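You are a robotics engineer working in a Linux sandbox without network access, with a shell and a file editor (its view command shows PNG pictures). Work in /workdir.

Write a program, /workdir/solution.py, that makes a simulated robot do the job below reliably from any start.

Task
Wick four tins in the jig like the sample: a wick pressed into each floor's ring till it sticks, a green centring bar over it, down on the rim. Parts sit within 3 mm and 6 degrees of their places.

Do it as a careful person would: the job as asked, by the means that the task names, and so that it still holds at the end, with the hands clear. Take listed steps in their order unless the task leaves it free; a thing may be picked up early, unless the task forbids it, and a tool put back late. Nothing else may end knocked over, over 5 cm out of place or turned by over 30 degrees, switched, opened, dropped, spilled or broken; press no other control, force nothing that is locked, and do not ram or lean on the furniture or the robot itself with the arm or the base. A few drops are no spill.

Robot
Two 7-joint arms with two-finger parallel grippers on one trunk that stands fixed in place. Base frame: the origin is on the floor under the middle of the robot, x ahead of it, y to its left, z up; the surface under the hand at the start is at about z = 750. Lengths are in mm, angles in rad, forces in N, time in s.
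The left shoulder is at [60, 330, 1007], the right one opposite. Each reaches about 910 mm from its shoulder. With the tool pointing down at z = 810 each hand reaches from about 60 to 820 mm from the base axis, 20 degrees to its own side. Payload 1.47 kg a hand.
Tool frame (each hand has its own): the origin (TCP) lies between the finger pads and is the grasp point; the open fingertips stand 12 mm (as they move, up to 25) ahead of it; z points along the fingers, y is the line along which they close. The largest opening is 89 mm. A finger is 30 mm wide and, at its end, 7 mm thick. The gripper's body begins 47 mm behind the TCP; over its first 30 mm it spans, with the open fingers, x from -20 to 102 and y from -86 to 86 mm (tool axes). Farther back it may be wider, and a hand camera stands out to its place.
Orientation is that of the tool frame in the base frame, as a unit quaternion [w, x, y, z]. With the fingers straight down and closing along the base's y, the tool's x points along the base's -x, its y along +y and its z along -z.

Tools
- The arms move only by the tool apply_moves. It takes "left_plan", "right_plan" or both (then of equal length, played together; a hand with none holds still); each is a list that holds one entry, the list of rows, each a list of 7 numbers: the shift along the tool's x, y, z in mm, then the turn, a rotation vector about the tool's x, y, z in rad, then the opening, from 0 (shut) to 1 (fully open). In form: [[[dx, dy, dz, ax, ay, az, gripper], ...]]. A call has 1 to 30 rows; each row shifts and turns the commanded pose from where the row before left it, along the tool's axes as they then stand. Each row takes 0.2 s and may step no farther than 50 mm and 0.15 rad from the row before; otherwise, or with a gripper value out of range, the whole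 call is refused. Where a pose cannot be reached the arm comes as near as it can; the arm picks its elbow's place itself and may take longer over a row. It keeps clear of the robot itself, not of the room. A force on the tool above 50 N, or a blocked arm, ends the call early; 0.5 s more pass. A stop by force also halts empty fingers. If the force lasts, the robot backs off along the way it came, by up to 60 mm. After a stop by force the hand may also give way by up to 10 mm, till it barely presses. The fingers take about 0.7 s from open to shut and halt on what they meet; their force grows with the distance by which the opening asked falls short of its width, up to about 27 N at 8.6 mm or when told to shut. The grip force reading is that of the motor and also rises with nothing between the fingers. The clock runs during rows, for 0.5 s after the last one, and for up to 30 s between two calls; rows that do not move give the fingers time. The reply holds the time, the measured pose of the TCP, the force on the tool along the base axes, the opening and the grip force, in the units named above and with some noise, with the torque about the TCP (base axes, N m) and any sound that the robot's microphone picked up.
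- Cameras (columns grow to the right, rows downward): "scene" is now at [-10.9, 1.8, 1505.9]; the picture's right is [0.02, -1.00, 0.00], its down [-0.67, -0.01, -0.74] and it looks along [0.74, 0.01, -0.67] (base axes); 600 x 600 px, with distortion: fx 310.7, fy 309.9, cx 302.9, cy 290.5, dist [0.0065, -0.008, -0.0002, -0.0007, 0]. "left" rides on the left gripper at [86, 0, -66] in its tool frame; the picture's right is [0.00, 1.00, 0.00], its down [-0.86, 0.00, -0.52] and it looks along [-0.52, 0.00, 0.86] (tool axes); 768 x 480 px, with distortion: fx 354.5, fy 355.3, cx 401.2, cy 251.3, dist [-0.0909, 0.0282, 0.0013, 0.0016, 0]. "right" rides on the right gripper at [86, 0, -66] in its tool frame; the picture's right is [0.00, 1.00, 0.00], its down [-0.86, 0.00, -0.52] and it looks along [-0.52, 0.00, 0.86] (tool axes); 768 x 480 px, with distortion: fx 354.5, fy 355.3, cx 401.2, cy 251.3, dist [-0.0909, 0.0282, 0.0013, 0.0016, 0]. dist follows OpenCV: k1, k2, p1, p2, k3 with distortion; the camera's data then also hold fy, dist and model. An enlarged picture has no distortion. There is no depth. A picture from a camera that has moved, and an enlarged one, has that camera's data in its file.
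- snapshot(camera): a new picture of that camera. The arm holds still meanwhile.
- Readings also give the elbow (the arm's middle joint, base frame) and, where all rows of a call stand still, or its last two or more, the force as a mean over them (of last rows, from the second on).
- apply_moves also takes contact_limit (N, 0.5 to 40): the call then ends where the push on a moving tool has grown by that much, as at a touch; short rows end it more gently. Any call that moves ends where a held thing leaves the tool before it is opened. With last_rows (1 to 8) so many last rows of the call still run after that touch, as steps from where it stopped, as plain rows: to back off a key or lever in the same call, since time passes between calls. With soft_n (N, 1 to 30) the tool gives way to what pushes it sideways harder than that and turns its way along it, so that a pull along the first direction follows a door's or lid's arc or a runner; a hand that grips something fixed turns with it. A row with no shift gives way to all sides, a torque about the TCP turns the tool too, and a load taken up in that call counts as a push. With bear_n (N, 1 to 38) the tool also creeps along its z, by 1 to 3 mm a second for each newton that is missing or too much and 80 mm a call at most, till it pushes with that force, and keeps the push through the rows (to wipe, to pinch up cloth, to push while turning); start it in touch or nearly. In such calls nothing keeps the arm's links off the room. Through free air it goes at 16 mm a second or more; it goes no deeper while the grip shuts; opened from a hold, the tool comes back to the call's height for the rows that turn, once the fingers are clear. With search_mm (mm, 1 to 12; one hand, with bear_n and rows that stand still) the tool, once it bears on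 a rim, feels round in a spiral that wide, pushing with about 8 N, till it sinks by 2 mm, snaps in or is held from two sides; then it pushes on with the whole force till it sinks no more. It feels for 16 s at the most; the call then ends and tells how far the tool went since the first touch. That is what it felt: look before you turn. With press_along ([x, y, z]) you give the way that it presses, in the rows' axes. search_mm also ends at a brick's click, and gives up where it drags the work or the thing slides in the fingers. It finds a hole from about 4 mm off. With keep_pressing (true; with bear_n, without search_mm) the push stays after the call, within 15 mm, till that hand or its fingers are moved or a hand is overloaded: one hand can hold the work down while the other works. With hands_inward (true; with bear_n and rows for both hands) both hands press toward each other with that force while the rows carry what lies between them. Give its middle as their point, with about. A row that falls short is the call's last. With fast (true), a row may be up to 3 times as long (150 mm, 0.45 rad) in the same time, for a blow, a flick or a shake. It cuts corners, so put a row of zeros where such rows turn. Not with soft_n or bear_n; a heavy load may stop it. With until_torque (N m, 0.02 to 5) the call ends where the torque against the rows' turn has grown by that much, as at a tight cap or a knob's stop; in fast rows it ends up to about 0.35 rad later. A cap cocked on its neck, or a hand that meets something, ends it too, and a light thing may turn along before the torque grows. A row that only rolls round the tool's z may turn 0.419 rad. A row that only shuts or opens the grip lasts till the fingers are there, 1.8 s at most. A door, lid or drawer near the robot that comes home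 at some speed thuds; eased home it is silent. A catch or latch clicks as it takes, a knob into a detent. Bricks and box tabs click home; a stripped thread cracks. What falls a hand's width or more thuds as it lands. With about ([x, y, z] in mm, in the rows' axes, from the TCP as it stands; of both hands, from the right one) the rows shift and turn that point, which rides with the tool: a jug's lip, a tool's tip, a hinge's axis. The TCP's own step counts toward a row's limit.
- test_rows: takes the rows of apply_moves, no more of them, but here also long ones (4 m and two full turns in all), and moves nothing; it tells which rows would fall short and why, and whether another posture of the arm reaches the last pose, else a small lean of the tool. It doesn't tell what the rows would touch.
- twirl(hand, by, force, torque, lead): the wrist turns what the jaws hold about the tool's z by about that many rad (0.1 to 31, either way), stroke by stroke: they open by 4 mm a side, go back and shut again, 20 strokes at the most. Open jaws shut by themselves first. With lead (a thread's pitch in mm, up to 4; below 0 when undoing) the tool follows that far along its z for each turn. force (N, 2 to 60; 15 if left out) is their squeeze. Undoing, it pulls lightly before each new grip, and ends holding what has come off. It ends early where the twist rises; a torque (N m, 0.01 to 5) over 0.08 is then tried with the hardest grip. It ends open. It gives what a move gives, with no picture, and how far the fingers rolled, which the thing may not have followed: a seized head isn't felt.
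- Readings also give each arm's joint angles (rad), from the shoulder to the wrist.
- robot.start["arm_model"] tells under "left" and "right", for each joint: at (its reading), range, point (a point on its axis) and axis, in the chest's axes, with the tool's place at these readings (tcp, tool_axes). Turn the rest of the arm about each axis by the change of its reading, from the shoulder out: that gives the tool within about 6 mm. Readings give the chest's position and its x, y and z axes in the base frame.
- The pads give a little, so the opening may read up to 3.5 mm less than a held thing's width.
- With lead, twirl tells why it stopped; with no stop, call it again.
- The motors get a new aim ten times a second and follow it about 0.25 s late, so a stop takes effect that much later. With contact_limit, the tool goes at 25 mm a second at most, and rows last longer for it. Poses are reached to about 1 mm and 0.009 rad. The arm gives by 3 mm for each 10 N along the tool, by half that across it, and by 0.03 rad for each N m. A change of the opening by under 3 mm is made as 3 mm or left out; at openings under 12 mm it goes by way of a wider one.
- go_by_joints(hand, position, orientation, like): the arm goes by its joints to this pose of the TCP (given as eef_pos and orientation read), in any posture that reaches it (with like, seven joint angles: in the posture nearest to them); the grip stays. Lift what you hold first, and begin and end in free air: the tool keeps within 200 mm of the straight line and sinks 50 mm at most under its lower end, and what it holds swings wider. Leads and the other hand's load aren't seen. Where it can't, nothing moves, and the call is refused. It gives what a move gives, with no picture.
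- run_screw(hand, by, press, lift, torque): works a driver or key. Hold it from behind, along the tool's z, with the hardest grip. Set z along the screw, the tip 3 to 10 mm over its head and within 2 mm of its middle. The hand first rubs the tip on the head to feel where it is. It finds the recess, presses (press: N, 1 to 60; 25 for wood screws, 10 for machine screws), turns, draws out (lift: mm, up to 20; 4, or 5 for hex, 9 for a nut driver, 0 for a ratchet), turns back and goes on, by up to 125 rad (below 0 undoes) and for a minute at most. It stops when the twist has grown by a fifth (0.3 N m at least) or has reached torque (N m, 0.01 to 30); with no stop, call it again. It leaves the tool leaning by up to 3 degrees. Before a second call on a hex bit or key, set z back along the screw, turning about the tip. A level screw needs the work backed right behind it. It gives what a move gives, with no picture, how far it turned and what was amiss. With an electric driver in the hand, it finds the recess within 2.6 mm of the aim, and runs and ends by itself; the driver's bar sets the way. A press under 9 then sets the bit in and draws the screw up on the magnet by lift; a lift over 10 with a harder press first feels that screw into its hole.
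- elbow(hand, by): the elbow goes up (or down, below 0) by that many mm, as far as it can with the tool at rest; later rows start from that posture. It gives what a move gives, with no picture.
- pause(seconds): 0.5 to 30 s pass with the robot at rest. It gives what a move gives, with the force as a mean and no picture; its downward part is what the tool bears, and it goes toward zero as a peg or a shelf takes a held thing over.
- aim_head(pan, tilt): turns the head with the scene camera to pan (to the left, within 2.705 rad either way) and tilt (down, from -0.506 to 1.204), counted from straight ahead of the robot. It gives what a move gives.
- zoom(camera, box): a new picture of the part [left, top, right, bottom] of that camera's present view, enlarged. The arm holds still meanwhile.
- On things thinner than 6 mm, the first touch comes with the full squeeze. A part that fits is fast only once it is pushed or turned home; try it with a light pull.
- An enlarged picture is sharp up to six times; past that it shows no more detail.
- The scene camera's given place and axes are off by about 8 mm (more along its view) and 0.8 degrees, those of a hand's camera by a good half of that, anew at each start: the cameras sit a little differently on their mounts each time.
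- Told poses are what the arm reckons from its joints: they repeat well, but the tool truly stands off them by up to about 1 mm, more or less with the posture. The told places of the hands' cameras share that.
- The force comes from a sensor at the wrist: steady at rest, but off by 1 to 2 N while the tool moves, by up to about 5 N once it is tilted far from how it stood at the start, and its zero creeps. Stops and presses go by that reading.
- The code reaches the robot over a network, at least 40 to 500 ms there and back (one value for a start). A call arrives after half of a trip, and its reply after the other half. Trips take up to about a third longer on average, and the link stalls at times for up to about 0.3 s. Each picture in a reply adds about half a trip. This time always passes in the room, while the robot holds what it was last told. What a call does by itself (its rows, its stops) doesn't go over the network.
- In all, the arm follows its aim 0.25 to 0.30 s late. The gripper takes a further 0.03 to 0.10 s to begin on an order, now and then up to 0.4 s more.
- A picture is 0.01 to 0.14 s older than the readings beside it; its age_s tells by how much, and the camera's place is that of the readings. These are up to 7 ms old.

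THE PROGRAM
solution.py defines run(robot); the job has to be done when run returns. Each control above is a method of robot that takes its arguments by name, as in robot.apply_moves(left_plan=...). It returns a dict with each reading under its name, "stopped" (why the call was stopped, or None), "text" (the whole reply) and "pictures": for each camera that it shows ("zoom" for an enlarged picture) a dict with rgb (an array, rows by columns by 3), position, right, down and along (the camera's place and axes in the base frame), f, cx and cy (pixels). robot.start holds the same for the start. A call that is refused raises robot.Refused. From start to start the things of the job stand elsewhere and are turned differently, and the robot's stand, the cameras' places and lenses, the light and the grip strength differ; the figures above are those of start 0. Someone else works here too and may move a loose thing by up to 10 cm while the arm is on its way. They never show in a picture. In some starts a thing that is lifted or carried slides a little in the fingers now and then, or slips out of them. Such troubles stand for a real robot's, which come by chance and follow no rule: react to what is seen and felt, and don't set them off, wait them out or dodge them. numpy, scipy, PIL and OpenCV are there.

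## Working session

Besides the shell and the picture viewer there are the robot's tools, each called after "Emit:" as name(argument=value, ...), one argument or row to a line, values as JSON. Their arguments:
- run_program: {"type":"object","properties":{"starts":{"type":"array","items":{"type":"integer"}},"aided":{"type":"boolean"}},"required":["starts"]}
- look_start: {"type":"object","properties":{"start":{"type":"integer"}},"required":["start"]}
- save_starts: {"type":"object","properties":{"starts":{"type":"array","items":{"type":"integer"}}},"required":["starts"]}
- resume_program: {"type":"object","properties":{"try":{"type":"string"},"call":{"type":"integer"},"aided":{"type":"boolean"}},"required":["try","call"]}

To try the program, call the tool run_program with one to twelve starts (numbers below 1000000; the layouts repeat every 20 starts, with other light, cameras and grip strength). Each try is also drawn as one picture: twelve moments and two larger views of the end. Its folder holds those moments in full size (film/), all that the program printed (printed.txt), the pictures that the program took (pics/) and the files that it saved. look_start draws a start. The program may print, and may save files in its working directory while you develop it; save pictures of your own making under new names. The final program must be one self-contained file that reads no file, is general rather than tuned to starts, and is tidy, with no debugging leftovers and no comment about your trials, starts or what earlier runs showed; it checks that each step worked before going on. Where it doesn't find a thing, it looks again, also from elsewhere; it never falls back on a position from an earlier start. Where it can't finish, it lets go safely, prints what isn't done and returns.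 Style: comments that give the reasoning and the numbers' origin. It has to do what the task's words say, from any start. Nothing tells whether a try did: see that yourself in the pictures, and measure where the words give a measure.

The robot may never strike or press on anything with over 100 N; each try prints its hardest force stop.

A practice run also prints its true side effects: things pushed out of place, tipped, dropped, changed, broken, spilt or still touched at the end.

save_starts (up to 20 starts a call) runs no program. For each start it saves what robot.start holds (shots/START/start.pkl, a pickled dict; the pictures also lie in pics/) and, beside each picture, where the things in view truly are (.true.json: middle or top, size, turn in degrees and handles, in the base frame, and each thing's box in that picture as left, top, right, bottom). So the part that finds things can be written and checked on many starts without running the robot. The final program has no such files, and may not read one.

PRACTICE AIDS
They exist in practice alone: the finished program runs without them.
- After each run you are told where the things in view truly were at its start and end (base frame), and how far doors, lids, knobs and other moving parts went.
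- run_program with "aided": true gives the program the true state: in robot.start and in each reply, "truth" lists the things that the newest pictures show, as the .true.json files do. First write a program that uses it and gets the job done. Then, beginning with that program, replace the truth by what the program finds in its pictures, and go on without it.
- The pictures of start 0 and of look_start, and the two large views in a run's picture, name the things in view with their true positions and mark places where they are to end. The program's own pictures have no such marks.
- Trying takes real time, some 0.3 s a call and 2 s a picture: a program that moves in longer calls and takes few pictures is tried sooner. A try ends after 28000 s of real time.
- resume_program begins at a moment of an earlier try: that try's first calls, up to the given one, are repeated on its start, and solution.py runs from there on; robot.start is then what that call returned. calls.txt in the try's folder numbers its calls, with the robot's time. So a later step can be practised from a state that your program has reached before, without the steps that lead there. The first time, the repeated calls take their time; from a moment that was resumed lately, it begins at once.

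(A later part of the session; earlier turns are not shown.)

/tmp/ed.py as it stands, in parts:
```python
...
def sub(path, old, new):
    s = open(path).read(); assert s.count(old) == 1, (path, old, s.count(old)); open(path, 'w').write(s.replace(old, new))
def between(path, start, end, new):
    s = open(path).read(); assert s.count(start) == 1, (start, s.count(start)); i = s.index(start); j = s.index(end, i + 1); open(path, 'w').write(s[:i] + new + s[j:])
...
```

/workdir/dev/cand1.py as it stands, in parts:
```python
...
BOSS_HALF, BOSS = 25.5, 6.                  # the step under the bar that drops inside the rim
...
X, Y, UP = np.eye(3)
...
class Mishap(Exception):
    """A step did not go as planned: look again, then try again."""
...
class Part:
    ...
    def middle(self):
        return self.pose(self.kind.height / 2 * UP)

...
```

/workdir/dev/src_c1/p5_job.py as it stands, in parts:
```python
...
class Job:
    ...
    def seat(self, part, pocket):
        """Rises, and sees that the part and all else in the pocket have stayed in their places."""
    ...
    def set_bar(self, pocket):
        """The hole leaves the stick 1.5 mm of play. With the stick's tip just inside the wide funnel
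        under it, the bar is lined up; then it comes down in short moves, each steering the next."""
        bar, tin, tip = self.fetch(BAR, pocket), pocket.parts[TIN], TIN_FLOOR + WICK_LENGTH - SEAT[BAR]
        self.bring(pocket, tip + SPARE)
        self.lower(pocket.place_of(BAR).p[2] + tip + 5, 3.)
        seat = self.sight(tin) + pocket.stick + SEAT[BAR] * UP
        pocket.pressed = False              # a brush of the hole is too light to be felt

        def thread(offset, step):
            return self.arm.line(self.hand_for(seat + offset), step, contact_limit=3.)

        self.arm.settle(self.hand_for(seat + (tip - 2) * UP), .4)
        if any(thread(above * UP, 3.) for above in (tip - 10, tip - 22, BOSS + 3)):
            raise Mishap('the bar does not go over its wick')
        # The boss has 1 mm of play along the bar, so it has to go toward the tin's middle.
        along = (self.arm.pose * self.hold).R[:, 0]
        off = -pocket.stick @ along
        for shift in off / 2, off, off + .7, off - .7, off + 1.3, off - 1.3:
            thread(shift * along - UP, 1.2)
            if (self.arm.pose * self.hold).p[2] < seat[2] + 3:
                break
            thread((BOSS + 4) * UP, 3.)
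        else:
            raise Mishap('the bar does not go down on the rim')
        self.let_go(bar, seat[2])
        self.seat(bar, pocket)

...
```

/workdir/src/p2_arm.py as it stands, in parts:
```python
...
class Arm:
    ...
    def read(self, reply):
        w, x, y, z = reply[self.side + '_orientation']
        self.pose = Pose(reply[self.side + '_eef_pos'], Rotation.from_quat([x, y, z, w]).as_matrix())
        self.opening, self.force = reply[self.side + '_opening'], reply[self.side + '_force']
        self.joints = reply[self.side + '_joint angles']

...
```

```bash
cd /workdir; sed -i 's/\bsteps(/waypoints(/' src/p2_arm.py; printf '\n\n' >> src/p4_find.py; grep -n "waypoints" src/*.py | cut -c1-170; dev/build.sh dev ""
```

```text
src/p2_arm.py:3:def waypoints(start, goal, step):
src/p2_arm.py:82:                self.play([pose for a, b in zip([self.aim] + poses, poses) for pose in waypoints(a, b, 49.)])
src/p2_arm.py:130:        return self.play(waypoints(self.aim, goal, step), **options)
src/p2_arm.py:146:            self.play(waypoints(self.aim, goal.moved(2.5 * UP, .02 * askew * goal.R[:, 0]), 10.) + [goal])
1867 solution.py
```

Emit:
run_program(
  starts=[120,706,201],
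  aided=true,
)

```text
start 120: the program ran to its end; ended at 1084 s after 775 calls; force stops 0; side effects: none; picture: runs/074_start120/film.png
truly, at the start (base frame, mm): wicking jig middle [640.0, 64.0, 761.0], turned 88.0 degrees; candle tin middle [636.0, 417.0, 771.0], turned 94.0 degrees; tabbed wick middle [645.0, -91.0, 796.0], turned -88.0 degrees; centring bar middle [461.0, -145.0, 758.0], turned 171.0 degrees; candle tin middle [478.0, 111.0, 771.0], turned 57.0 degrees; tabbed wick middle [647.0, -129.0, 796.0], turned -88.0 degrees; centring bar middle [472.0, -35.0, 758.0], turned -126.0 degrees; candle tin middle [517.0, 328.0, 771.0], turned 172.0 degrees; tabbed wick middle [648.0, -167.0, 796.0], turned -88.0 degrees; centring bar middle [564.0, -127.0, 758.0], turned 89.0 degrees; candle tin middle [504.0, 221.0, 771.0], turned -168.0 degrees; tabbed wick middle [649.0, -205.0, 796.0], turned -88.0 degrees; centring bar middle [565.0, -260.0, 758.0], turned 82.0 degrees; wick plate middle [644.0, -148.0, 754.0], turned -88.0 degrees
truly, at the end (base frame, mm): wicking jig middle [638.0, 63.0, 761.0], turned 89.0 degrees; candle tin middle [686.0, 109.0, 783.0], turned 73.0 degrees; centring bar middle [685.0, 14.0, 806.0], turned -90.0 degrees; candle tin middle [589.0, 16.0, 783.0], turned 53.0 degrees; centring bar middle [686.0, 109.0, 806.0], turned -91.0 degrees; candle tin middle [592.0, 111.0, 783.0], turned 152.0 degrees; tabbed wick middle [685.0, 15.0, 803.0], turned -57.0 degrees; centring bar middle [592.0, 111.0, 806.0], turned 90.0 degrees; candle tin middle [685.0, 14.0, 783.0], turned -180.0 degrees; tabbed wick middle [588.0, 16.0, 803.0], turned -52.0 degrees; centring bar middle [588.0, 17.0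, 806.0], turned 90.0 degrees; wick plate middle [644.0, -147.0, 754.0], turned -88.0 degrees; metal sheet middle [829.0, -188.0, 751.0], turned -93.0 degrees; candle jar middle [889.0, -101.0, 798.0], turned -20.0 degrees
Looking again: the bar does not go down on the rim.
All four tins are wicked.
presses  cp cp 1+ 2+ 3+ cp 4- 4+ cp |3+ cp |1+ |2- 2- 2- 2+ cp |3+ |4+ t 1083.2 cpu 108

start 706: the program ran to its end; ended at 1035 s after 676 calls; force stops 0; side effects: none; picture: runs/074_start706/film.png
truly, at the start (base frame, mm): wicking jig middle [665.0, 240.0, 761.0], turned -90.0 degrees; candle tin middle [582.0, 431.0, 771.0], turned -105.0 degrees; tabbed wick middle [642.0, 82.0, 796.0], turned -84.0 degrees; centring bar middle [549.0, 58.0, 758.0], turned -168.0 degrees; candle tin middle [587.0, 566.0, 771.0], turned -35.0 degrees; tabbed wick middle [645.0, 45.0, 796.0], turned -84.0 degrees; centring bar middle [510.0, 302.0, 758.0], turned -27.0 degrees; candle tin middle [688.0, 396.0, 771.0], turned 67.0 degrees; tabbed wick middle [649.0, 7.0, 796.0], turned -84.0 degrees; centring bar middle [537.0, -58.0, 758.0], turned -55.0 degrees; candle tin middle [492.0, 418.0, 771.0], turned -22.0 degrees; tabbed wick middle [653.0, -31.0, 796.0], turned -84.0 degrees; centring bar middle [507.0, 209.0, 758.0], turned 16.0 degrees; wick plate middle [644.0, 25.0, 754.0], turned -84.0 degrees; sample board middle [818.0, 313.0, 793.0], turned -90.0 degrees
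truly, at the end (base frame, mm): wicking jig middle [665.0, 240.0, 761.0], turned -90.0 degrees; candle tin middle [712.0, 192.0, 783.0], turned -134.0 degrees; centring bar middle [712.0, 192.0, 806.0], turned -90.0 degrees; candle tin middle [712.0, 288.0, 783.0], turned -58.0 degrees; centring bar middle [618.0, 287.0, 806.0], turned -89.0 degrees; candle tin middle [617.0, 192.0, 783.0], turned 45.0 degrees; tabbed wick middle [712.0, 193.0, 803.0], turned -142.0 degrees; centring bar middle [617.0, 192.0, 806.0], turned -90.0 degrees; candle tin middle [617.0, 287.0, 783.0], turned -46.0 degrees; tabbed wick middle [617.0, 192.0, 803.0], turned -69.0 degrees; centring bar middle [712.0, 287.0, 806.0], turned 91.0 degrees; wick plate middle [644.0, 25.0, 754.0], turned -84.0 degrees; metal sheet middle [879.0, -38.0, 751.0], turned -93.0 degrees; candle jar middle [939.0, 49.0, 798.0], turned -20.0 degrees; scent strip middle [1031.0, -198.0, 750.0], turned 21.0 degrees; scent strip middle [1024.0, -238.0, 750.0], turned 8.0 degrees
truly, parts that move: spray button slides from 0 (shut) to 4 (open) mm: -0 at the start, -0 to -0 on the way, -0 at the end
Looking again: the tin is not between the fingers.
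All four tins are wicked.
presses  1+ 2- 2+ 3+ 4+ |1+ |2- 2+ |3+ |4- 4+ t 1033.7 cpu 120

start 201: the program ran to its end; ended at 1056 s after 756 calls; force stops 0; side effects: none; picture: runs/074_start201/film.png
truly, at the start (base frame, mm): wicking jig middle [465.0, 140.0, 761.0], turned -90.0 degrees; candle tin middle [409.0, 394.0, 771.0], turned -32.0 degrees; tabbed wick middle [499.0, -58.0, 796.0], turned -104.0 degrees; centring bar middle [389.0, -91.0, 758.0], turned 39.0 degrees; candle tin middle [306.0, 288.0, 771.0], turned 174.0 degrees; tabbed wick middle [490.0, -95.0, 796.0], turned -104.0 degrees; centring bar middle [302.0, 165.0, 758.0], turned -160.0 degrees; candle tin middle [468.0, 279.0, 771.0], turned -87.0 degrees; tabbed wick middle [481.0, -132.0, 796.0], turned -104.0 degrees; centring bar middle [289.0, -92.0, 758.0], turned 63.0 degrees; candle tin middle [454.0, 485.0, 771.0], turned 172.0 degrees; tabbed wick middle [472.0, -169.0, 796.0], turned -104.0 degrees; centring bar middle [336.0, 12.0, 758.0], turned -79.0 degrees; wick plate middle [482.0, -113.0, 754.0], turned -104.0 degrees; metal sheet middle [679.0, -138.0, 751.0], turned -93.0 degrees; candle jar middle [739.0, -51.0, 798.0], turned -20.0 degrees
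truly, at the end (base frame, mm): wicking jig middle [465.0, 140.0, 761.0], turned -90.0 degrees; candle tin middle [417.0, 187.0, 783.0], turned -61.0 degrees; centring bar middle [513.0, 93.0, 806.0], turned 91.0 degrees; candle tin middle [417.0, 91.0, 783.0], turned 11.0 degrees; tabbed wick middle [417.0, 186.0, 803.0], turned -138.0 degrees; centring bar middle [512.0, 187.0, 806.0], turned -89.0 degrees; candle tin middle [512.0, 92.0, 783.0], turned -120.0 degrees; tabbed wick middle [513.0, 92.0, 803.0], turned -154.0 degrees; centring bar middle [416.0, 91.0, 806.0], turned 89.0 degrees; candle tin middle [512.0, 187.0, 783.0], turned 133.0 degrees; tabbed wick middle [417.0, 91.0, 803.0], turned -94.0 degrees; centring bar middle [418.0, 187.0, 806.0], turned -89.0 degrees; wick plate middle [483.0, -113.0, 754.0], turned -104.0 degrees; metal sheet middle [679.0, -138.0, 751.0], turned -93.0 degrees; candle jar middle [739.0, -51.0, 798.0], turned -20.0 degrees; sample board middle [661.0, 167.0, 793.0], turned -105.0 degrees
truly, parts that move: spray button slides from 0 (shut) to 4 (open) mm: -0 at the start, -0 to -0 on the way, -0 at the end
All four tins are wicked.
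presses  cp cp 1+ 2- 2+ 3+ 4+ cp |1+ |2+ cp |3- 3+ |4+ t 1055.8 cpu 166
```

```bash
cd /workdir; f=runs/074_start120/log.txt; n=$(grep -n '!! set_bar' $f | head -1 | cut -d: -f1); sed -n "$((n-42)),$((n+1))p" $f | cut -c1-230
```

```text
    #412 PIC survey
    #414 l t=589.5 n=10 at=[592.0, 112.0, 893.2] F=[-0.5, 0.9, -0.1] op=25.6 tl=[2, 2] M=[-0.15, -0.06, 0.01] J=[ 0.3  0.4  0.2  1.7 -0.1  1.  -2.3]  
    #415 PIC survey
survey (0.1s): FINAL 2 hole-stick [0.5, -0.3] hole-tin [0.4, -1.3] tin [0.6, 0.2] dz -0.4 tilt 8,-51 stick [-0.3, -0.1]
set_bar (0.8s): 
choose_grasp bar (0.0s): left [ 461.3 -144.8  782.3] turn 0.71 lean -0.00 jaws 44.0 goal [684.5  14.4 796.3]
    #417 l t=593.5 n=10 at=[461.4, -144.7, 878.6] F=[-0.4, 0.7, -0.4] op=43.6 tl=[-4, 4] M=[-0.11, -0.05, 0.01] J=[ 0.6  0.6  0.3  1.5 -0.2  1.1 -2.3]  
    #418 PIC measure bar where it was
measure bar where it was (0.0s): [bar [ 460.8 -144.9  748.3] tilt 0.0 err [-0.2  0.1 -1.7] truetilt 0] x=[-0.47 -0.14 -0.  ] sup=0.84
    #419 l t=595.2 n=1 at=[461.0, -145.3, 864.0] F=[-0.4, 0.8, -0.1] op=43.6 tl=[-4, 4] M=[-0.12, -0.06, 0.0] J=[ 0.6  0.6  0.3  1.5 -0.2  1.1 -2.3]  
    #420 l t=599.4 n=5 at=[460.5, -144.5, 782.6] F=[-0.7, 0.8, 0.0] op=43.6 tl=[-4, 4] M=[-0.13, -0.1, 0.01] J=[ 0.6  0.8  0.3  1.5 -0.3  0.9 -2.3] {'contact_limit': 5} 
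    #421 PIC measure bar between the fingers
measure bar between the fingers (0.0s): [bar [ 461.  -144.8  748.3] tilt 0.0 err [-0.   0.2 -1.7] truetilt 0] x=[0.17 0.12 0.  ] sup=0.88
approach bar (0.1s): 
    #422 l t=601.5 n=1 at=[460.6, -144.5, 782.9] F=[-0.7, 0.8, 0.1] op=17.9 tl=[-4, 4] M=[-0.13, -0.09, 0.01] J=[ 0.6  0.8  0.3  1.5 -0.3  0.9 -2.3]  
    #424 l t=603.2 n=1 at=[460.0, -144.0, 802.1] F=[-0.5, 1.0, -0.8] op=17.9 tl=[-4, 4] M=[-0.16, -0.05, 0.0] J=[ 0.6  0.7  0.3  1.5 -0.3  0.9 -2.3]  
    #426 l t=608.2 n=18 at=[684.4, 13.7, 893.8] F=[-0.5, 1.0, -0.7] op=17.9 tl=[-1, -1] M=[-0.15, -0.06, 0.0] J=[ 0.5  1.  -0.   0.8  0.   1.4 -1.1]  
    #427 PIC check_hold
check_hold (0.0s): [bar [684.9  13.7 859.4] tilt 0.2 err [-0.  -0.3 -1.6] truetilt 0] first 0.9 best 0.9
    #428 l t=610.1 n=2 at=[684.2, 14.5, 893.0] F=[-0.5, 0.8, -0.3] op=17.9 tl=[-1, -4] M=[-0.12, -0.07, 0.01] J=[ 0.5  1.  -0.   0.8  0.   1.4 -1.1]  
    #429 l t=612.0 n=5 at=[684.0, 14.5, 878.7] F=[-0.6, 0.8, 0.1] op=17.9 tl=[-1, -4] M=[-0.13, -0.07, 0.01] J=[ 0.5  1.  -0.   0.8  0.   1.3 -1.1] {'contact_limit': 3.0} 
lower (0.0s): over -0.0 [bar [684.5  14.4 844.3] tilt 0.1 err [ 0.6 -0.6 -1.7] truetilt 0] x=[-0.52 -0.6  -0.2   0.  ] sup=0.90
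    #430 PIC sight tin
sight tin (0.0s): x=[-0.63  0.7  -0.37] sup=0.88
    #431 l t=613.7 n=2 at=[684.5, 16.1, 871.5] F=[-0.5, 0.9, 0.2] op=17.9 tl=[-1, -4] M=[-0.14, -0.07, 0.0] J=[ 0.5  1.  -0.   0.8  0.   1.3 -1.1]  
    #432 l t=615.0 n=2 at=[684.4, 16.1, 871.7] F=[-0.3, 1.0, -0.1] op=17.9 tl=[-1, -4] M=[-0.15, -0.04, 0.0] J=[ 0.5  1.  -0.   0.8  0.   1.3 -1.1]  
    #433 l t=616.3 n=2 at=[684.3, 16.1, 871.5] F=[-0.5, 0.7, -0.3] op=17.9 tl=[-1, -4] M=[-0.11, -0.07, 0.01] J=[ 0.5  1.  -0.   0.8  0.   1.3 -1.1]  
    #434 l t=617.8 n=3 at=[684.0, 16.3, 862.4] F=[-0.6, 0.7, -0.1] op=17.9 tl=[-1, -1] M=[-0.11, -0.07, 0.0] J=[ 0.5  1.  -0.   0.9  0.   1.3 -1.1] {'contact_limit': 3.0} 
    #435 l t=619.5 n=4 at=[683.7, 16.4, 850.5] F=[-0.3, 0.9, -0.3] op=17.9 tl=[-1, -1] M=[-0.14, -0.03, 0.01] J=[ 0.5  1.  -0.   0.9  0.   1.3 -1.1] {'contact_limit': 3.0} 
    #436 l t=621.1 n=4 at=[683.9, 16.2, 838.7] F=[-0.3, 1.0, 0.1] op=17.9 tl=[-1, -1] M=[-0.15, -0.04, 0.01] J=[ 0.5  1.  -0.   0.9  0.   1.2 -1.1] {'contact_limit': 3.0} 
    #437 l t=623.2 n=9 at=[684.1, 16.2, 836.9] F=[-0.4, 0.8, 0.9] op=17.9 tl=[-1, -1] M=[-0.13, -0.04, 0.01] J=[ 0.5  1.  -0.   0.9  0.   1.2 -1.1] {'contact_limit': 3.0} stopped in row 6 (left hand): the force on the tool changed
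    #438 l t=624.4 n=2 at=[684.0, 16.1, 840.1] F=[-0.6, 0.4, -0.4] op=17.9 tl=[-1, -4] M=[-0.07, -0.08, 0.0] J=[ 0.5  1.  -0.   0.9  0.   1.2 -1.1] {'contact_limit': 3.0} 
    #439 l t=626.7 n=10 at=[684.2, 16.1, 837.0] F=[-0.4, 0.7, 0.7] op=17.9 tl=[-1, -1] M=[-0.1, -0.04, 0.0] J=[ 0.5  1.  -0.   0.9  0.   1.2 -1.1] {'contact_limit': 3.0} stopped in row 7 (left hand): the force on the tool changed 
    #440 l t=628.0 n=2 at=[683.8, 16.5, 839.9] F=[-0.3, 0.7, -0.2] op=17.9 tl=[-3, -3] M=[-0.12, -0.04, 0.0] J=[ 0.5  1.  -0.   0.9  0.   1.2 -1.1] {'contact_limit': 3.0} 
    #441 l t=630.2 n=10 at=[684.0, 16.1, 837.1] F=[-0.5, 0.6, 0.7] op=17.9 tl=[-1, -1] M=[-0.09, -0.01, 0.01] J=[ 0.5  1.  -0.   0.9  0.   1.2 -1.1] {'contact_limit': 3.0} stopped in row 7 (left hand): the force on the tool change
    #442 l t=631.5 n=2 at=[684.0, 16.3, 839.8] F=[-0.3, 0.6, -0.4] op=17.9 tl=[-1, -1] M=[-0.1, -0.05, 0.0] J=[ 0.5  1.  -0.   0.9  0.   1.2 -1.1] {'contact_limit': 3.0} 
    #443 l t=633.4 n=9 at=[684.3, 16.2, 837.1] F=[-0.3, 0.8, 0.9] op=17.9 tl=[-1, -1] M=[-0.12, -0.04, 0.0] J=[ 0.5  1.  -0.   0.9  0.   1.2 -1.1] {'contact_limit': 3.0} stopped in row 5 (left hand): the force on the tool changed 
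    #444 l t=634.6 n=2 at=[684.0, 16.3, 839.8] F=[-0.3, 0.8, -0.3] op=17.9 tl=[-1, -4] M=[-0.13, -0.04, 0.0] J=[ 0.5  1.  -0.   0.9  0.   1.2 -1.1] {'contact_limit': 3.0} 
    #445 l t=636.8 n=10 at=[684.1, 16.0, 837.1] F=[-0.2, 0.8, 0.5] op=17.9 tl=[-1, -1] M=[-0.13, 0.0, 0.01] J=[ 0.5  1.  -0.   0.9  0.   1.2 -1.1] {'contact_limit': 3.0} stopped in row 6 (left hand): the force on the tool changed 
    #446 l t=638.1 n=2 at=[683.9, 16.2, 839.7] F=[-0.2, 0.9, -0.4] op=17.9 tl=[-1, -1] M=[-0.15, -0.02, 0.01] J=[ 0.5  1.  -0.   0.9  0.   1.2 -1.1] {'contact_limit': 3.0} 
    #447 l t=640.2 n=9 at=[684.3, 16.4, 836.9] F=[0.0, 0.9, 0.8] op=17.9 tl=[-1, -1] M=[-0.13, 0.01, 0.0] J=[ 0.5  1.  -0.   0.9  0.   1.2 -1.1] {'contact_limit': 3.0} stopped in row 6 (left hand): the force on the tool changed by
    #448 l t=641.5 n=2 at=[684.2, 16.4, 840.6] F=[0.0, 0.9, -0.2] op=17.9 tl=[-1, -4] M=[-0.14, 0.0, 0.0] J=[ 0.5  1.  -0.   0.9  0.   1.2 -1.1] {'contact_limit': 3.0} 
!! set_bar: the bar does not go down on the rim x=[-0.63  0.7  -0.37] sup=0.88
    #450 l t=643.5 n=3 at=[684.1, 16.6, 892.0] F=[-0.4, 0.6, -0.9] op=17.9 tl=[-4, -1] M=[-0.09, -0.05, 0.0] J=[ 0.5  1.  -0.   0.8  0.   1.4 -1.1]  
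```

```bash
cd /workdir; python - <<'E'
exec(open('/tmp/ed.py').read())
sub(J,"for above in (tip - 10, tip - 22, BOSS + 3)):","for above in (tip - 10, tip - 22)):")
between(J,"        # The boss has 1 mm of play along the bar","        else:\n            raise Mishap('the bar does not go down",
'''        # The boss has 1 mm of play along the bar, so it has to go toward the tin's middle. Where it
        # lands on the rim, it is raised clear, set over by less than that play, and tried again.
        along = (self.arm.pose * self.hold).R[:, 0]
        off = -pocket.stick @ along
        for shift in off / 2, off - .8, off + .8, off - 1.6, off + 1.6:
            thread(shift * along + (BOSS + 3.5) * UP, 3.)
            thread(shift * along - UP, 1.2)
            if (self.arm.pose * self.hold).p[2] < seat[2] + 3:
                break
''')
E
grep -n "def set_bar" -A32 src/p5_job.py; dev/build.sh dev "POST=1"
```

```text
628:    def set_bar(self, pocket):
629-        """The hole leaves the stick 1.5 mm of play. With the stick's tip just inside the wide funnel
630-        under it, the bar is lined up; then it comes down in short moves, each steering the next."""
631-        bar, tin, tip = self.fetch(BAR, pocket), pocket.parts[TIN], TIN_FLOOR + WICK_LENGTH - SEAT[BAR]
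632-        self.bring(pocket, tip + SPARE)
633-        self.lower(pocket.place_of(BAR).p[2] + tip + 5, 3.)
634-        seat = self.sight(tin) + pocket.stick + SEAT[BAR] * UP
635-        pocket.pressed = False              # a brush of the hole is too light to be felt
636-
637-        def thread(offset, step):
638-            return self.arm.line(self.hand_for(seat + offset), step, contact_limit=3.)
639-
640-        self.arm.settle(self.hand_for(seat + (tip - 2) * UP), .4)
641-        if any(thread(above * UP, 3.) for above in (tip - 10, tip - 22)):
642-            raise Mishap('the bar does not go over its wick')
643-        # The boss has 1 mm of play along the bar, so it has to go toward the tin's middle. Where it
644-        # lands on the rim, it is raised clear, set over by less than that play, and tried again.
645-        along = (self.arm.pose * self.hold).R[:, 0]
646-        off = -pocket.stick @ along
647-        for shift in off / 2, off - .8, off + .8, off - 1.6, off + 1.6:
648-            thread(shift * along + (BOSS + 3.5) * UP, 3.)
649-            thread(shift * along - UP, 1.2)
650-            if (self.arm.pose * self.hold).p[2] < seat[2] + 3:
651-                break
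652-        else:
653-            raise Mishap('the bar does not go down on the rim')
654-        self.let_go(bar, seat[2])
655-        self.seat(bar, pocket)
656-
657-    # ---- the whole
658-
659-    def steps_left(self):
660-        """Tins, wicks, bars, and last another try at each wick that a bar has gone over."""
1868 solution.py
```

Emit:
run_program(
  starts=[120,1009,1110,1211,1313,1414],
  aided=true,
)

```text
start 120: the program ran to its end; ended at 1148 s after 759 calls; force stops 0; side effects: none; picture: runs/075_start120/film.png
truly, at the start (base frame, mm): wicking jig middle [640.0, 64.0, 761.0], turned 88.0 degrees; candle tin middle [636.0, 417.0, 771.0], turned 94.0 degrees; tabbed wick middle [645.0, -91.0, 796.0], turned -88.0 degrees; centring bar middle [461.0, -145.0, 758.0], turned 171.0 degrees; candle tin middle [478.0, 111.0, 771.0], turned 57.0 degrees; tabbed wick middle [647.0, -129.0, 796.0], turned -88.0 degrees; centring bar middle [472.0, -35.0, 758.0], turned -126.0 degrees; candle tin middle [517.0, 328.0, 771.0], turned 172.0 degrees; tabbed wick middle [648.0, -167.0, 796.0], turned -88.0 degrees; centring bar middle [564.0, -127.0, 758.0], turned 89.0 degrees; candle tin middle [504.0, 221.0, 771.0], turned -168.0 degrees; tabbed wick middle [649.0, -205.0, 796.0], turned -88.0 degrees; centring bar middle [565.0, -260.0, 758.0], turned 82.0 degrees; wick plate middle [644.0, -148.0, 754.0], turned -88.0 degrees
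truly, at the end (base frame, mm): wicking jig middle [640.0, 64.0, 761.0], turned 88.0 degrees; candle tin middle [689.0, 109.0, 783.0], turned 71.0 degrees; tabbed wick middle [689.0, 109.0, 803.0], turned -59.0 degrees; centring bar middle [687.0, 14.0, 806.0], turned -91.0 degrees; candle tin middle [591.0, 18.0, 783.0], turned 51.0 degrees; tabbed wick middle [593.0, 113.0, 803.0], turned -60.0 degrees; centring bar middle [690.0, 109.0, 806.0], turned -93.0 degrees; candle tin middle [594.0, 113.0, 783.0], turned 150.0 degrees; tabbed wick middle [686.0, 13.0, 803.0], turned -58.0 degrees; centring bar middle [594.0, 112.0, 806.0], turned 88.0 degrees; candle tin middle [686.0, 14.0, 783.0], turned 177.0 degrees; tabbed wick middle [590.0, 18.0, 803.0], turned -54.0 degrees; centring bar middle [590.0, 17.0, 806.0], turned 89.0 degrees; wick plate middle [644.0, -148.0, 754.0], turned -88.0 degrees; sample board middle [809.0, 207.0, 793.0], turned -99.0 degrees; candle jar middle [889.0, -101.0, 798.0], turned -20.0 degrees
All four tins are wicked.
presses  cp cp 1+ 2+ 3+ cp 4- 4+ cp |1+ |2+ |3+ |4+ t 914.8 cpu 103
bonds  S(0.0,0.3) S(0.0,0.0) S(0.0,0.0) S(0.0,0.0)

start 1009: the program ran to its end; ended at 1063 s after 797 calls; force stops 0; side effects: none; picture: runs/075_start1009/film.png
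truly, at the start (base frame, mm): wicking jig middle [569.0, 148.0, 761.0], turned 171.0 degrees; candle tin middle [566.0, 308.0, 771.0], turned -92.0 degrees; tabbed wick middle [675.0, -19.0, 796.0], turned -88.0 degrees; centring bar middle [570.0, -31.0, 758.0], turned 105.0 degrees; candle tin middle [545.0, 412.0, 771.0], turned -118.0 degrees; tabbed wick middle [676.0, -57.0, 796.0], turned -88.0 degrees; centring bar middle [596.0, -129.0, 758.0], turned 127.0 degrees; candle tin middle [673.0, 344.0, 771.0], turned 138.0 degrees; tabbed wick middle [677.0, -95.0, 796.0], turned -88.0 degrees; centring bar middle [526.0, -155.0, 758.0], turned -68.0 degrees; candle tin middle [647.0, 483.0, 771.0], turned 18.0 degrees; tabbed wick middle [678.0, -133.0, 796.0], turned -88.0 degrees; centring bar middle [660.0, -196.0, 758.0], turned -172.0 degrees; wick plate middle [673.0, -76.0, 754.0], turned -88.0 degrees
truly, at the end (base frame, mm): wicking jig middle [566.0, 147.0, 761.0], turned 172.0 degrees; candle tin middle [513.0, 106.0, 783.0], turned -93.0 degrees; tabbed wick middle [619.0, 188.0, 803.0], turned -47.0 degrees; centring bar middle [618.0, 188.0, 806.0], turned 85.0 degrees; candle tin middle [608.0, 94.0, 783.0], turned -154.0 degrees; tabbed wick middle [526.0, 200.0, 803.0], turned -66.0 degrees; centring bar middle [526.0, 199.0, 806.0], turned 81.0 degrees; candle tin middle [525.0, 200.0, 783.0], turned 154.0 degrees; tabbed wick middle [608.0, 94.0, 803.0], turned -64.0 degrees; centring bar middle [607.0, 94.0, 806.0], turned -97.0 degrees; candle tin middle [619.0, 188.0, 783.0], turned -4.0 degrees; tabbed wick middle [513.0, 107.0, 803.0], turned -51.0 degrees; centring bar middle [512.0, 106.0, 806.0], turned 82.0 degrees; wick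 plate middle [673.0, -76.0, 754.0], turned -88.0 degrees; sample board middle [799.0, 222.0, 793.0], turned -91.0 degrees
Looking again: the tin is not between the fingers.
All four tins are wicked.
presses  cp cp 1+ 2+ 3+ 4+ cp |1- 1+ |2- 2+ |3- 3+ |4+ t 882.0 cpu 151
bonds  S(0.0,0.0) S(0.0,0.7) S(0.0,0.0) S(0.0,0.0)

start 1110: the program ran to its end; ended at 1303 s after 862 calls; force stops 0; side effects: none; picture: runs/075_start1110/film.png
truly, at the start (base frame, mm): wicking jig middle [663.0, 172.0, 761.0], turned -90.0 degrees; candle tin middle [509.0, 311.0, 771.0], turned 92.0 degrees; tabbed wick middle [690.0, -58.0, 796.0], turned -87.0 degrees; centring bar middle [590.0, -11.0, 758.0], turned -54.0 degrees; candle tin middle [637.0, 472.0, 771.0], turned 149.0 degrees; tabbed wick middle [692.0, -96.0, 796.0], turned -87.0 degrees; centring bar middle [531.0, -88.0, 758.0], turned 17.0 degrees; candle tin middle [510.0, 30.0, 771.0], turned 172.0 degrees; tabbed wick middle [693.0, -134.0, 796.0], turned -87.0 degrees; centring bar middle [537.0, -211.0, 758.0], turned 176.0 degrees; candle tin middle [500.0, 187.0, 771.0], turned -25.0 degrees; tabbed wick middle [695.0, -172.0, 796.0], turned -87.0 degrees; centring bar middle [686.0, -259.0, 758.0], turned 16.0 degrees; wick plate middle [690.0, -116.0, 754.0], turned -87.0 degrees
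truly, at the end (base frame, mm): wicking jig middle [663.0, 172.0, 761.0], turned -90.0 degrees; candle tin middle [711.0, 124.0, 783.0], turned 82.0 degrees; tabbed wick middle [710.0, 219.0, 803.0], turned -39.0 degrees; centring bar middle [710.0, 219.0, 806.0], turned -89.0 degrees; candle tin middle [709.0, 219.0, 783.0], turned 117.0 degrees; tabbed wick middle [615.0, 219.0, 803.0], turned -42.0 degrees; centring bar middle [616.0, 219.0, 806.0], turned 91.0 degrees; candle tin middle [615.0, 219.0, 783.0], turned -168.0 degrees; tabbed wick middle [711.0, 124.0, 803.0], turned -42.0 degrees; centring bar middle [711.0, 124.0, 806.0], turned -90.0 degrees; candle tin middle [616.0, 124.0, 783.0], turned -25.0 degrees; tabbed wick middle [616.0, 123.0, 803.0], turned -36.0 degrees; centring bar middle [616.0, 123.0, 806.0], turned 90.0 degrees; wick plate middle [690.0, -113.0, 754.0], turned -87.0 degrees; sample board middle [870.0, 143.0, 793.0], turned -90.0 degrees; record card middle [848.0, 414.0, 751.0], turned -88.0 degrees
truly, parts that move: spray button slides from 0 (shut) to 4 (open) mm: -0 at the start, -0 to -0 on the way, -0 at the end
Looking again: the tin does not go into its pocket.
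Looking again: the left arm stopped in row 1 (left hand): the held thing left the tool.
All four tins are wicked.
presses  1+ 2+ 3+ 4+ cp |1+ |2+ |3- 3+ cp |4+ t 1079.8 cpu 174
bonds  x(0.0,2.3) S(0.3,0.0) S(0.0,0.0) S(0.0,0.0)

start 1211: the program ran to its end; ended at 870 s after 745 calls; force stops 0; side effects: none; picture: runs/075_start1211/film.png
truly, at the start (base frame, mm): wicking jig middle [574.0, 200.0, 761.0], turned -80.0 degrees; candle tin middle [569.0, 369.0, 771.0], turned -102.0 degrees; tabbed wick middle [579.0, -17.0, 796.0], turned -88.0 degrees; centring bar middle [403.0, 246.0, 758.0], turned -110.0 degrees; candle tin middle [441.0, 545.0, 771.0], turned -75.0 degrees; tabbed wick middle [580.0, -55.0, 796.0], turned -88.0 degrees; centring bar middle [430.0, 25.0, 758.0], turned -116.0 degrees; candle tin middle [406.0, 367.0, 771.0], turned -136.0 degrees; tabbed wick middle [582.0, -93.0, 796.0], turned -88.0 degrees; centring bar middle [482.0, -47.0, 758.0], turned 4.0 degrees; candle tin middle [512.0, 454.0, 771.0], turned -83.0 degrees; tabbed wick middle [583.0, -131.0, 796.0], turned -88.0 degrees; centring bar middle [432.0, -154.0, 758.0], turned 146.0 degrees; wick plate middle [578.0, -74.0, 754.0], turned -88.0 degrees; metal sheet middle [779.0, -88.0, 751.0], turned -93.0 degrees
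truly, at the end (base frame, mm): wicking jig middle [574.0, 200.0, 761.0], turned -80.0 degrees; candle tin middle [630.0, 161.0, 783.0], turned -124.0 degrees; tabbed wick middle [613.0, 255.0, 803.0], turned -117.0 degrees; centring bar middle [613.0, 254.0, 806.0], turned -81.0 degrees; candle tin middle [613.0, 255.0, 783.0], turned -114.0 degrees; tabbed wick middle [520.0, 237.0, 803.0], turned -119.0 degrees; centring bar middle [519.0, 238.0, 806.0], turned -75.0 degrees; candle tin middle [535.0, 144.0, 783.0], turned -161.0 degrees; tabbed wick middle [630.0, 161.0, 803.0], turned -138.0 degrees; centring bar middle [631.0, 161.0, 806.0], turned 101.0 degrees; candle tin middle [519.0, 238.0, 783.0], turned -97.0 degrees; tabbed wick middle [536.0, 144.0, 803.0], turned -61.0 degrees; centring bar middle [535.0, 144.0, 806.0], turned 99.0 degrees; wick plate middle [579.0, -74.0, 754.0], turned -88.0 degrees; sample board middle [765.0, 268.0, 793.0], turned -85.0 degrees; candle jar middle [839.0, -1.0, 798.0], turned -20.0 degrees
truly, parts that move: spray button slides from 0 (shut) to 4 (open) mm: -0 at the start, -0 to -0 on the way, -0 at the end
All four tins are wicked.
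presses  1+ 2+ 3+ 4+ |1- 1+ |2- 2+ |3+ |4- 4+ t 702.8 cpu 103
bonds  S(0.3,0.0) S(0.0,0.0) S(0.0,0.0) S(0.0,-0.7)

start 1313: the program ran to its end; ended at 850 s after 757 calls; force stops 0; side effects: none; picture: runs/075_start1313/film.png
truly, at the start (base frame, mm): wicking jig middle [465.0, 40.0, 761.0], turned -90.0 degrees; candle tin middle [381.0, 339.0, 771.0], turned 8.0 degrees; tabbed wick middle [491.0, -129.0, 796.0], turned -93.0 degrees; centring bar middle [316.0, -242.0, 758.0], turned 95.0 degrees; candle tin middle [462.0, 289.0, 771.0], turned -88.0 degrees; tabbed wick middle [489.0, -167.0, 796.0], turned -93.0 degrees; centring bar middle [375.0, -145.0, 758.0], turned 15.0 degrees; candle tin middle [366.0, 220.0, 771.0], turned -79.0 degrees; tabbed wick middle [486.0, -205.0, 796.0], turned -93.0 degrees; centring bar middle [319.0, -6.0, 758.0], turned 35.0 degrees; candle tin middle [314.0, 105.0, 771.0], turned 91.0 degrees; tabbed wick middle [484.0, -242.0, 796.0], turned -93.0 degrees; centring bar middle [387.0, -244.0, 758.0], turned 178.0 degrees; wick plate middle [484.0, -185.0, 754.0], turned -93.0 degrees; metal sheet middle [679.0, -238.0, 751.0], turned -93.0 degrees; sample board middle [648.0, 49.0, 793.0], turned -93.0 degrees
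truly, at the end (base frame, mm): wicking jig middle [463.0, 40.0, 761.0], turned -90.0 degrees; candle tin middle [511.0, 87.0, 783.0], turned -28.0 degrees; tabbed wick middle [511.0, 87.0, 803.0], turned -157.0 degrees; centring bar middle [416.0, -8.0, 806.0], turned 90.0 degrees; candle tin middle [416.0, 87.0, 783.0], turned -92.0 degrees; tabbed wick middle [416.0, 87.0, 803.0], turned -155.0 degrees; centring bar middle [416.0, 86.0, 806.0], turned 90.0 degrees; candle tin middle [511.0, -8.0, 783.0], turned -92.0 degrees; tabbed wick middle [511.0, -8.0, 803.0], turned -157.0 degrees; centring bar middle [510.0, 86.0, 806.0], turned 89.0 degrees; candle tin middle [416.0, -8.0, 783.0], turned 92.0 degrees; tabbed wick middle [415.0, -8.0, 803.0], turned -77.0 degrees; centring bar middle [512.0, -9.0, 806.0], turned -91.0 degrees; wick plate middle [484.0, -186.0, 754.0], turned -93.0 degrees; sample board middle [648.0, 49.0, 793.0], turned -93.0 degrees; candle jar middle [739.0, -151.0, 798.0], turned -20.0 degrees
truly, parts that move: spray button slides from 0 (shut) to 4 (open) mm: -0 at the start, -0 to -0 on the way, -0 at the end
All four tins are wicked.
presses  1+ 2+ 3+ 4- 4+ |1+ |2+ |3+ |4- 4- 4+ t 685.7 cpu 114
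bonds  S(0.3,0.0) S(0.0,0.0) S(0.0,0.0) S(0.0,0.0)

start 1414: the program ran to its end; ended at 935 s after 757 calls; force stops 0; side effects: none; picture: runs/075_start1414/film.png
truly, at the start (base frame, mm): wicking jig middle [515.0, 140.0, 761.0], turned -90.0 degrees; candle tin middle [539.0, 349.0, 771.0], turned 141.0 degrees; tabbed wick middle [488.0, 1.0, 796.0], turned -76.0 degrees; centring bar middle [335.0, 20.0, 758.0], turned 40.0 degrees; candle tin middle [362.0, 157.0, 771.0], turned 0.0 degrees; tabbed wick middle [498.0, -36.0, 796.0], turned -76.0 degrees; centring bar middle [382.0, -44.0, 758.0], turned -11.0 degrees; candle tin middle [496.0, 503.0, 771.0], turned -163.0 degrees; tabbed wick middle [507.0, -73.0, 796.0], turned -76.0 degrees; centring bar middle [400.0, -117.0, 758.0], turned 3.0 degrees; candle tin middle [393.0, 307.0, 771.0], turned -145.0 degrees; tabbed wick middle [516.0, -110.0, 796.0], turned -76.0 degrees; centring bar middle [520.0, -184.0, 758.0], turned -28.0 degrees; wick plate middle [499.0, -55.0, 754.0], turned -76.0 degrees; sample board middle [686.0, 155.0, 793.0], turned -95.0 degrees; spray button middle [825.0, 206.0, 854.0], slid to -0.0 (shut 0.0, open 4.0)
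truly, at the end (base frame, mm): wicking jig middle [515.0, 140.0, 761.0], turned -90.0 degrees; candle tin middle [468.0, 187.0, 783.0], turned 121.0 degrees; tabbed wick middle [563.0, 188.0, 803.0], turned -131.0 degrees; centring bar middle [564.0, 187.0, 806.0], turned 89.0 degrees; candle tin middle [468.0, 92.0, 783.0], turned -6.0 degrees; tabbed wick middle [468.0, 188.0, 803.0], turned -130.0 degrees; centring bar middle [469.0, 187.0, 806.0], turned 90.0 degrees; candle tin middle [563.0, 188.0, 783.0], turned 157.0 degrees; tabbed wick middle [564.0, 92.0, 803.0], turned -146.0 degrees; centring bar middle [564.0, 92.0, 806.0], turned 90.0 degrees; candle tin middle [563.0, 93.0, 783.0], turned -168.0 degrees; tabbed wick middle [469.0, 92.0, 803.0], turned -50.0 degrees; centring bar middle [469.0, 92.0, 806.0], turned 88.0 degrees; wick plate middle [499.0, -53.0, 754.0], turned -76.0 degrees; sample board middle [686.0, 155.0, 793.0], turned -95.0 degrees; candle jar middle [789.0, -51.0, 798.0], turned -20.0 degrees
truly, parts that move: spray button slides from 0 (shut) to 4 (open) mm: -0 at the start, -0 to -0 on the way, -0 at the end
All four tins are wicked.
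presses  cp cp 1+ 2+ 3+ 4- 4+ |1- 1+ |2+ cp |3+ |4- 4+ t 757.3 cpu 110
bonds  S(0.0,0.0) S(0.0,0.3) S(0.3,0.0) S(0.0,0.0)
```

```bash
cd /workdir; f=runs/075_start1110/log.txt; grep -n "^!!\|^set_\|^take_stock\|lifts_tin\|^survey\|change_posture" $f | cut -c1-200
```

```text
59:take_stock (27.8s): 
126:set_tin (0.8s): 
177:set_tin (0.9s): 
216:set_tin (0.7s): 
234:!! set_tin: the tin does not go into its pocket x=[-0.69  0.46 -0.9   0.  ] sup=0.98
265:take_stock (31.0s): 
311:set_tin (0.7s): 
358:lifts_tin tin (0.1s): +
365:survey (0.1s): stick [1.64, 0.51] sup=1.00
366:set_wick (1.0s): 
412:lifts_tin tin (0.2s): +
419:survey (0.1s): stick [0.58, -0.12] sup=1.00
420:set_wick (1.0s): 
463:lifts_tin tin (0.2s): +
470:survey (0.1s): stick [-0.29, -0.14] sup=1.00
471:set_wick (0.9s): 
513:lifts_tin tin (0.1s): +
520:survey (0.1s): stick [-0.12, -0.53] sup=1.00
521:set_wick (0.9s): 
553:survey (0.1s): FINAL 1 hole-stick [-1.4, 0.5] hole-tin [-0.5, -1.6] tin [0.6, 0.1] dz -0.3 tilt 12,-38 stick [0.7, -1.5]
554:set_bar (0.6s): 
592:survey (0.1s): FINAL 2 hole-stick [0.0, -0.3] hole-tin [0.3, -1.1] tin [1.1, -0.4] dz -0.8 tilt 21,-24 stick [-0.0, -0.4]
593:set_bar (0.6s): 
627:survey (0.1s): FINAL 3 hole-stick [-0.3, -0.4] hole-tin [-0.2, -0.4] tin [1.3, 1.1] dz -0.6 tilt 20,-31 stick [-0.2, 0.4]
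628:set_bar (0.7s): 
631:change_posture left
642:!! shift bar: the left arm stopped in row 1 (left hand): the held thing left the tool x=[0.31 0.18 0.  ] sup=0.75
643:!! set_bar: the left arm stopped in row 1 (left hand): the held thing left the tool x=[0.31 0.18 0.  ] sup=0.75
669:take_stock (31.6s): 
730:survey (0.1s): FINAL 4 hole-stick [0.3, -0.7] hole-tin [0.1, -1.2] tin [-0.1, 0.5] dz -0.4 tilt 16,-44 stick [-0.5, 0.2]
731:set_bar (1.1s): 
753:lifts_tin tin (0.1s): +
760:survey (0.1s): FINAL 1 hole-stick [-1.2, 0.5] hole-tin [-0.4, -1.4] tin [-0.2, -0.8] dz -0.5 tilt 13,-31 stick [0.6, -1.4]
761:set_wick (0.8s): 
783:lifts_tin tin (0.2s): +
790:survey (0.2s): FINAL 2 hole-stick [-0.5, -0.5] hole-tin [-0.5, -1.2] tin [-0.6, 0.8] dz -0.8 tilt 12,-32 stick [-0.1, -0.3]
791:set_wick (0.8s): 
813:lifts_tin tin (0.1s): -
841:lifts_tin tin (0.1s): +
848:survey (0.1s): FINAL 3 hole-stick [0.4, 0.7] hole-tin [-0.1, -0.4] tin [-0.9, -0.2] dz -0.4 tilt 10,-51 stick [-0.6, -0.3]
849:set_wick (1.1s): 
872:take_stock (34.1s): 
880:change_posture left
903:lifts_tin tin (0.1s): +
910:survey (0.1s): FINAL 4 hole-stick [0.2, -0.7] hole-tin [0.0, -1.4] tin [0.1, 0.2] dz -0.3 tilt 18,-56 stick [-0.5, 0.2]
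911:set_wick (0.8s): 
934:take_stock (31.6s): 
```

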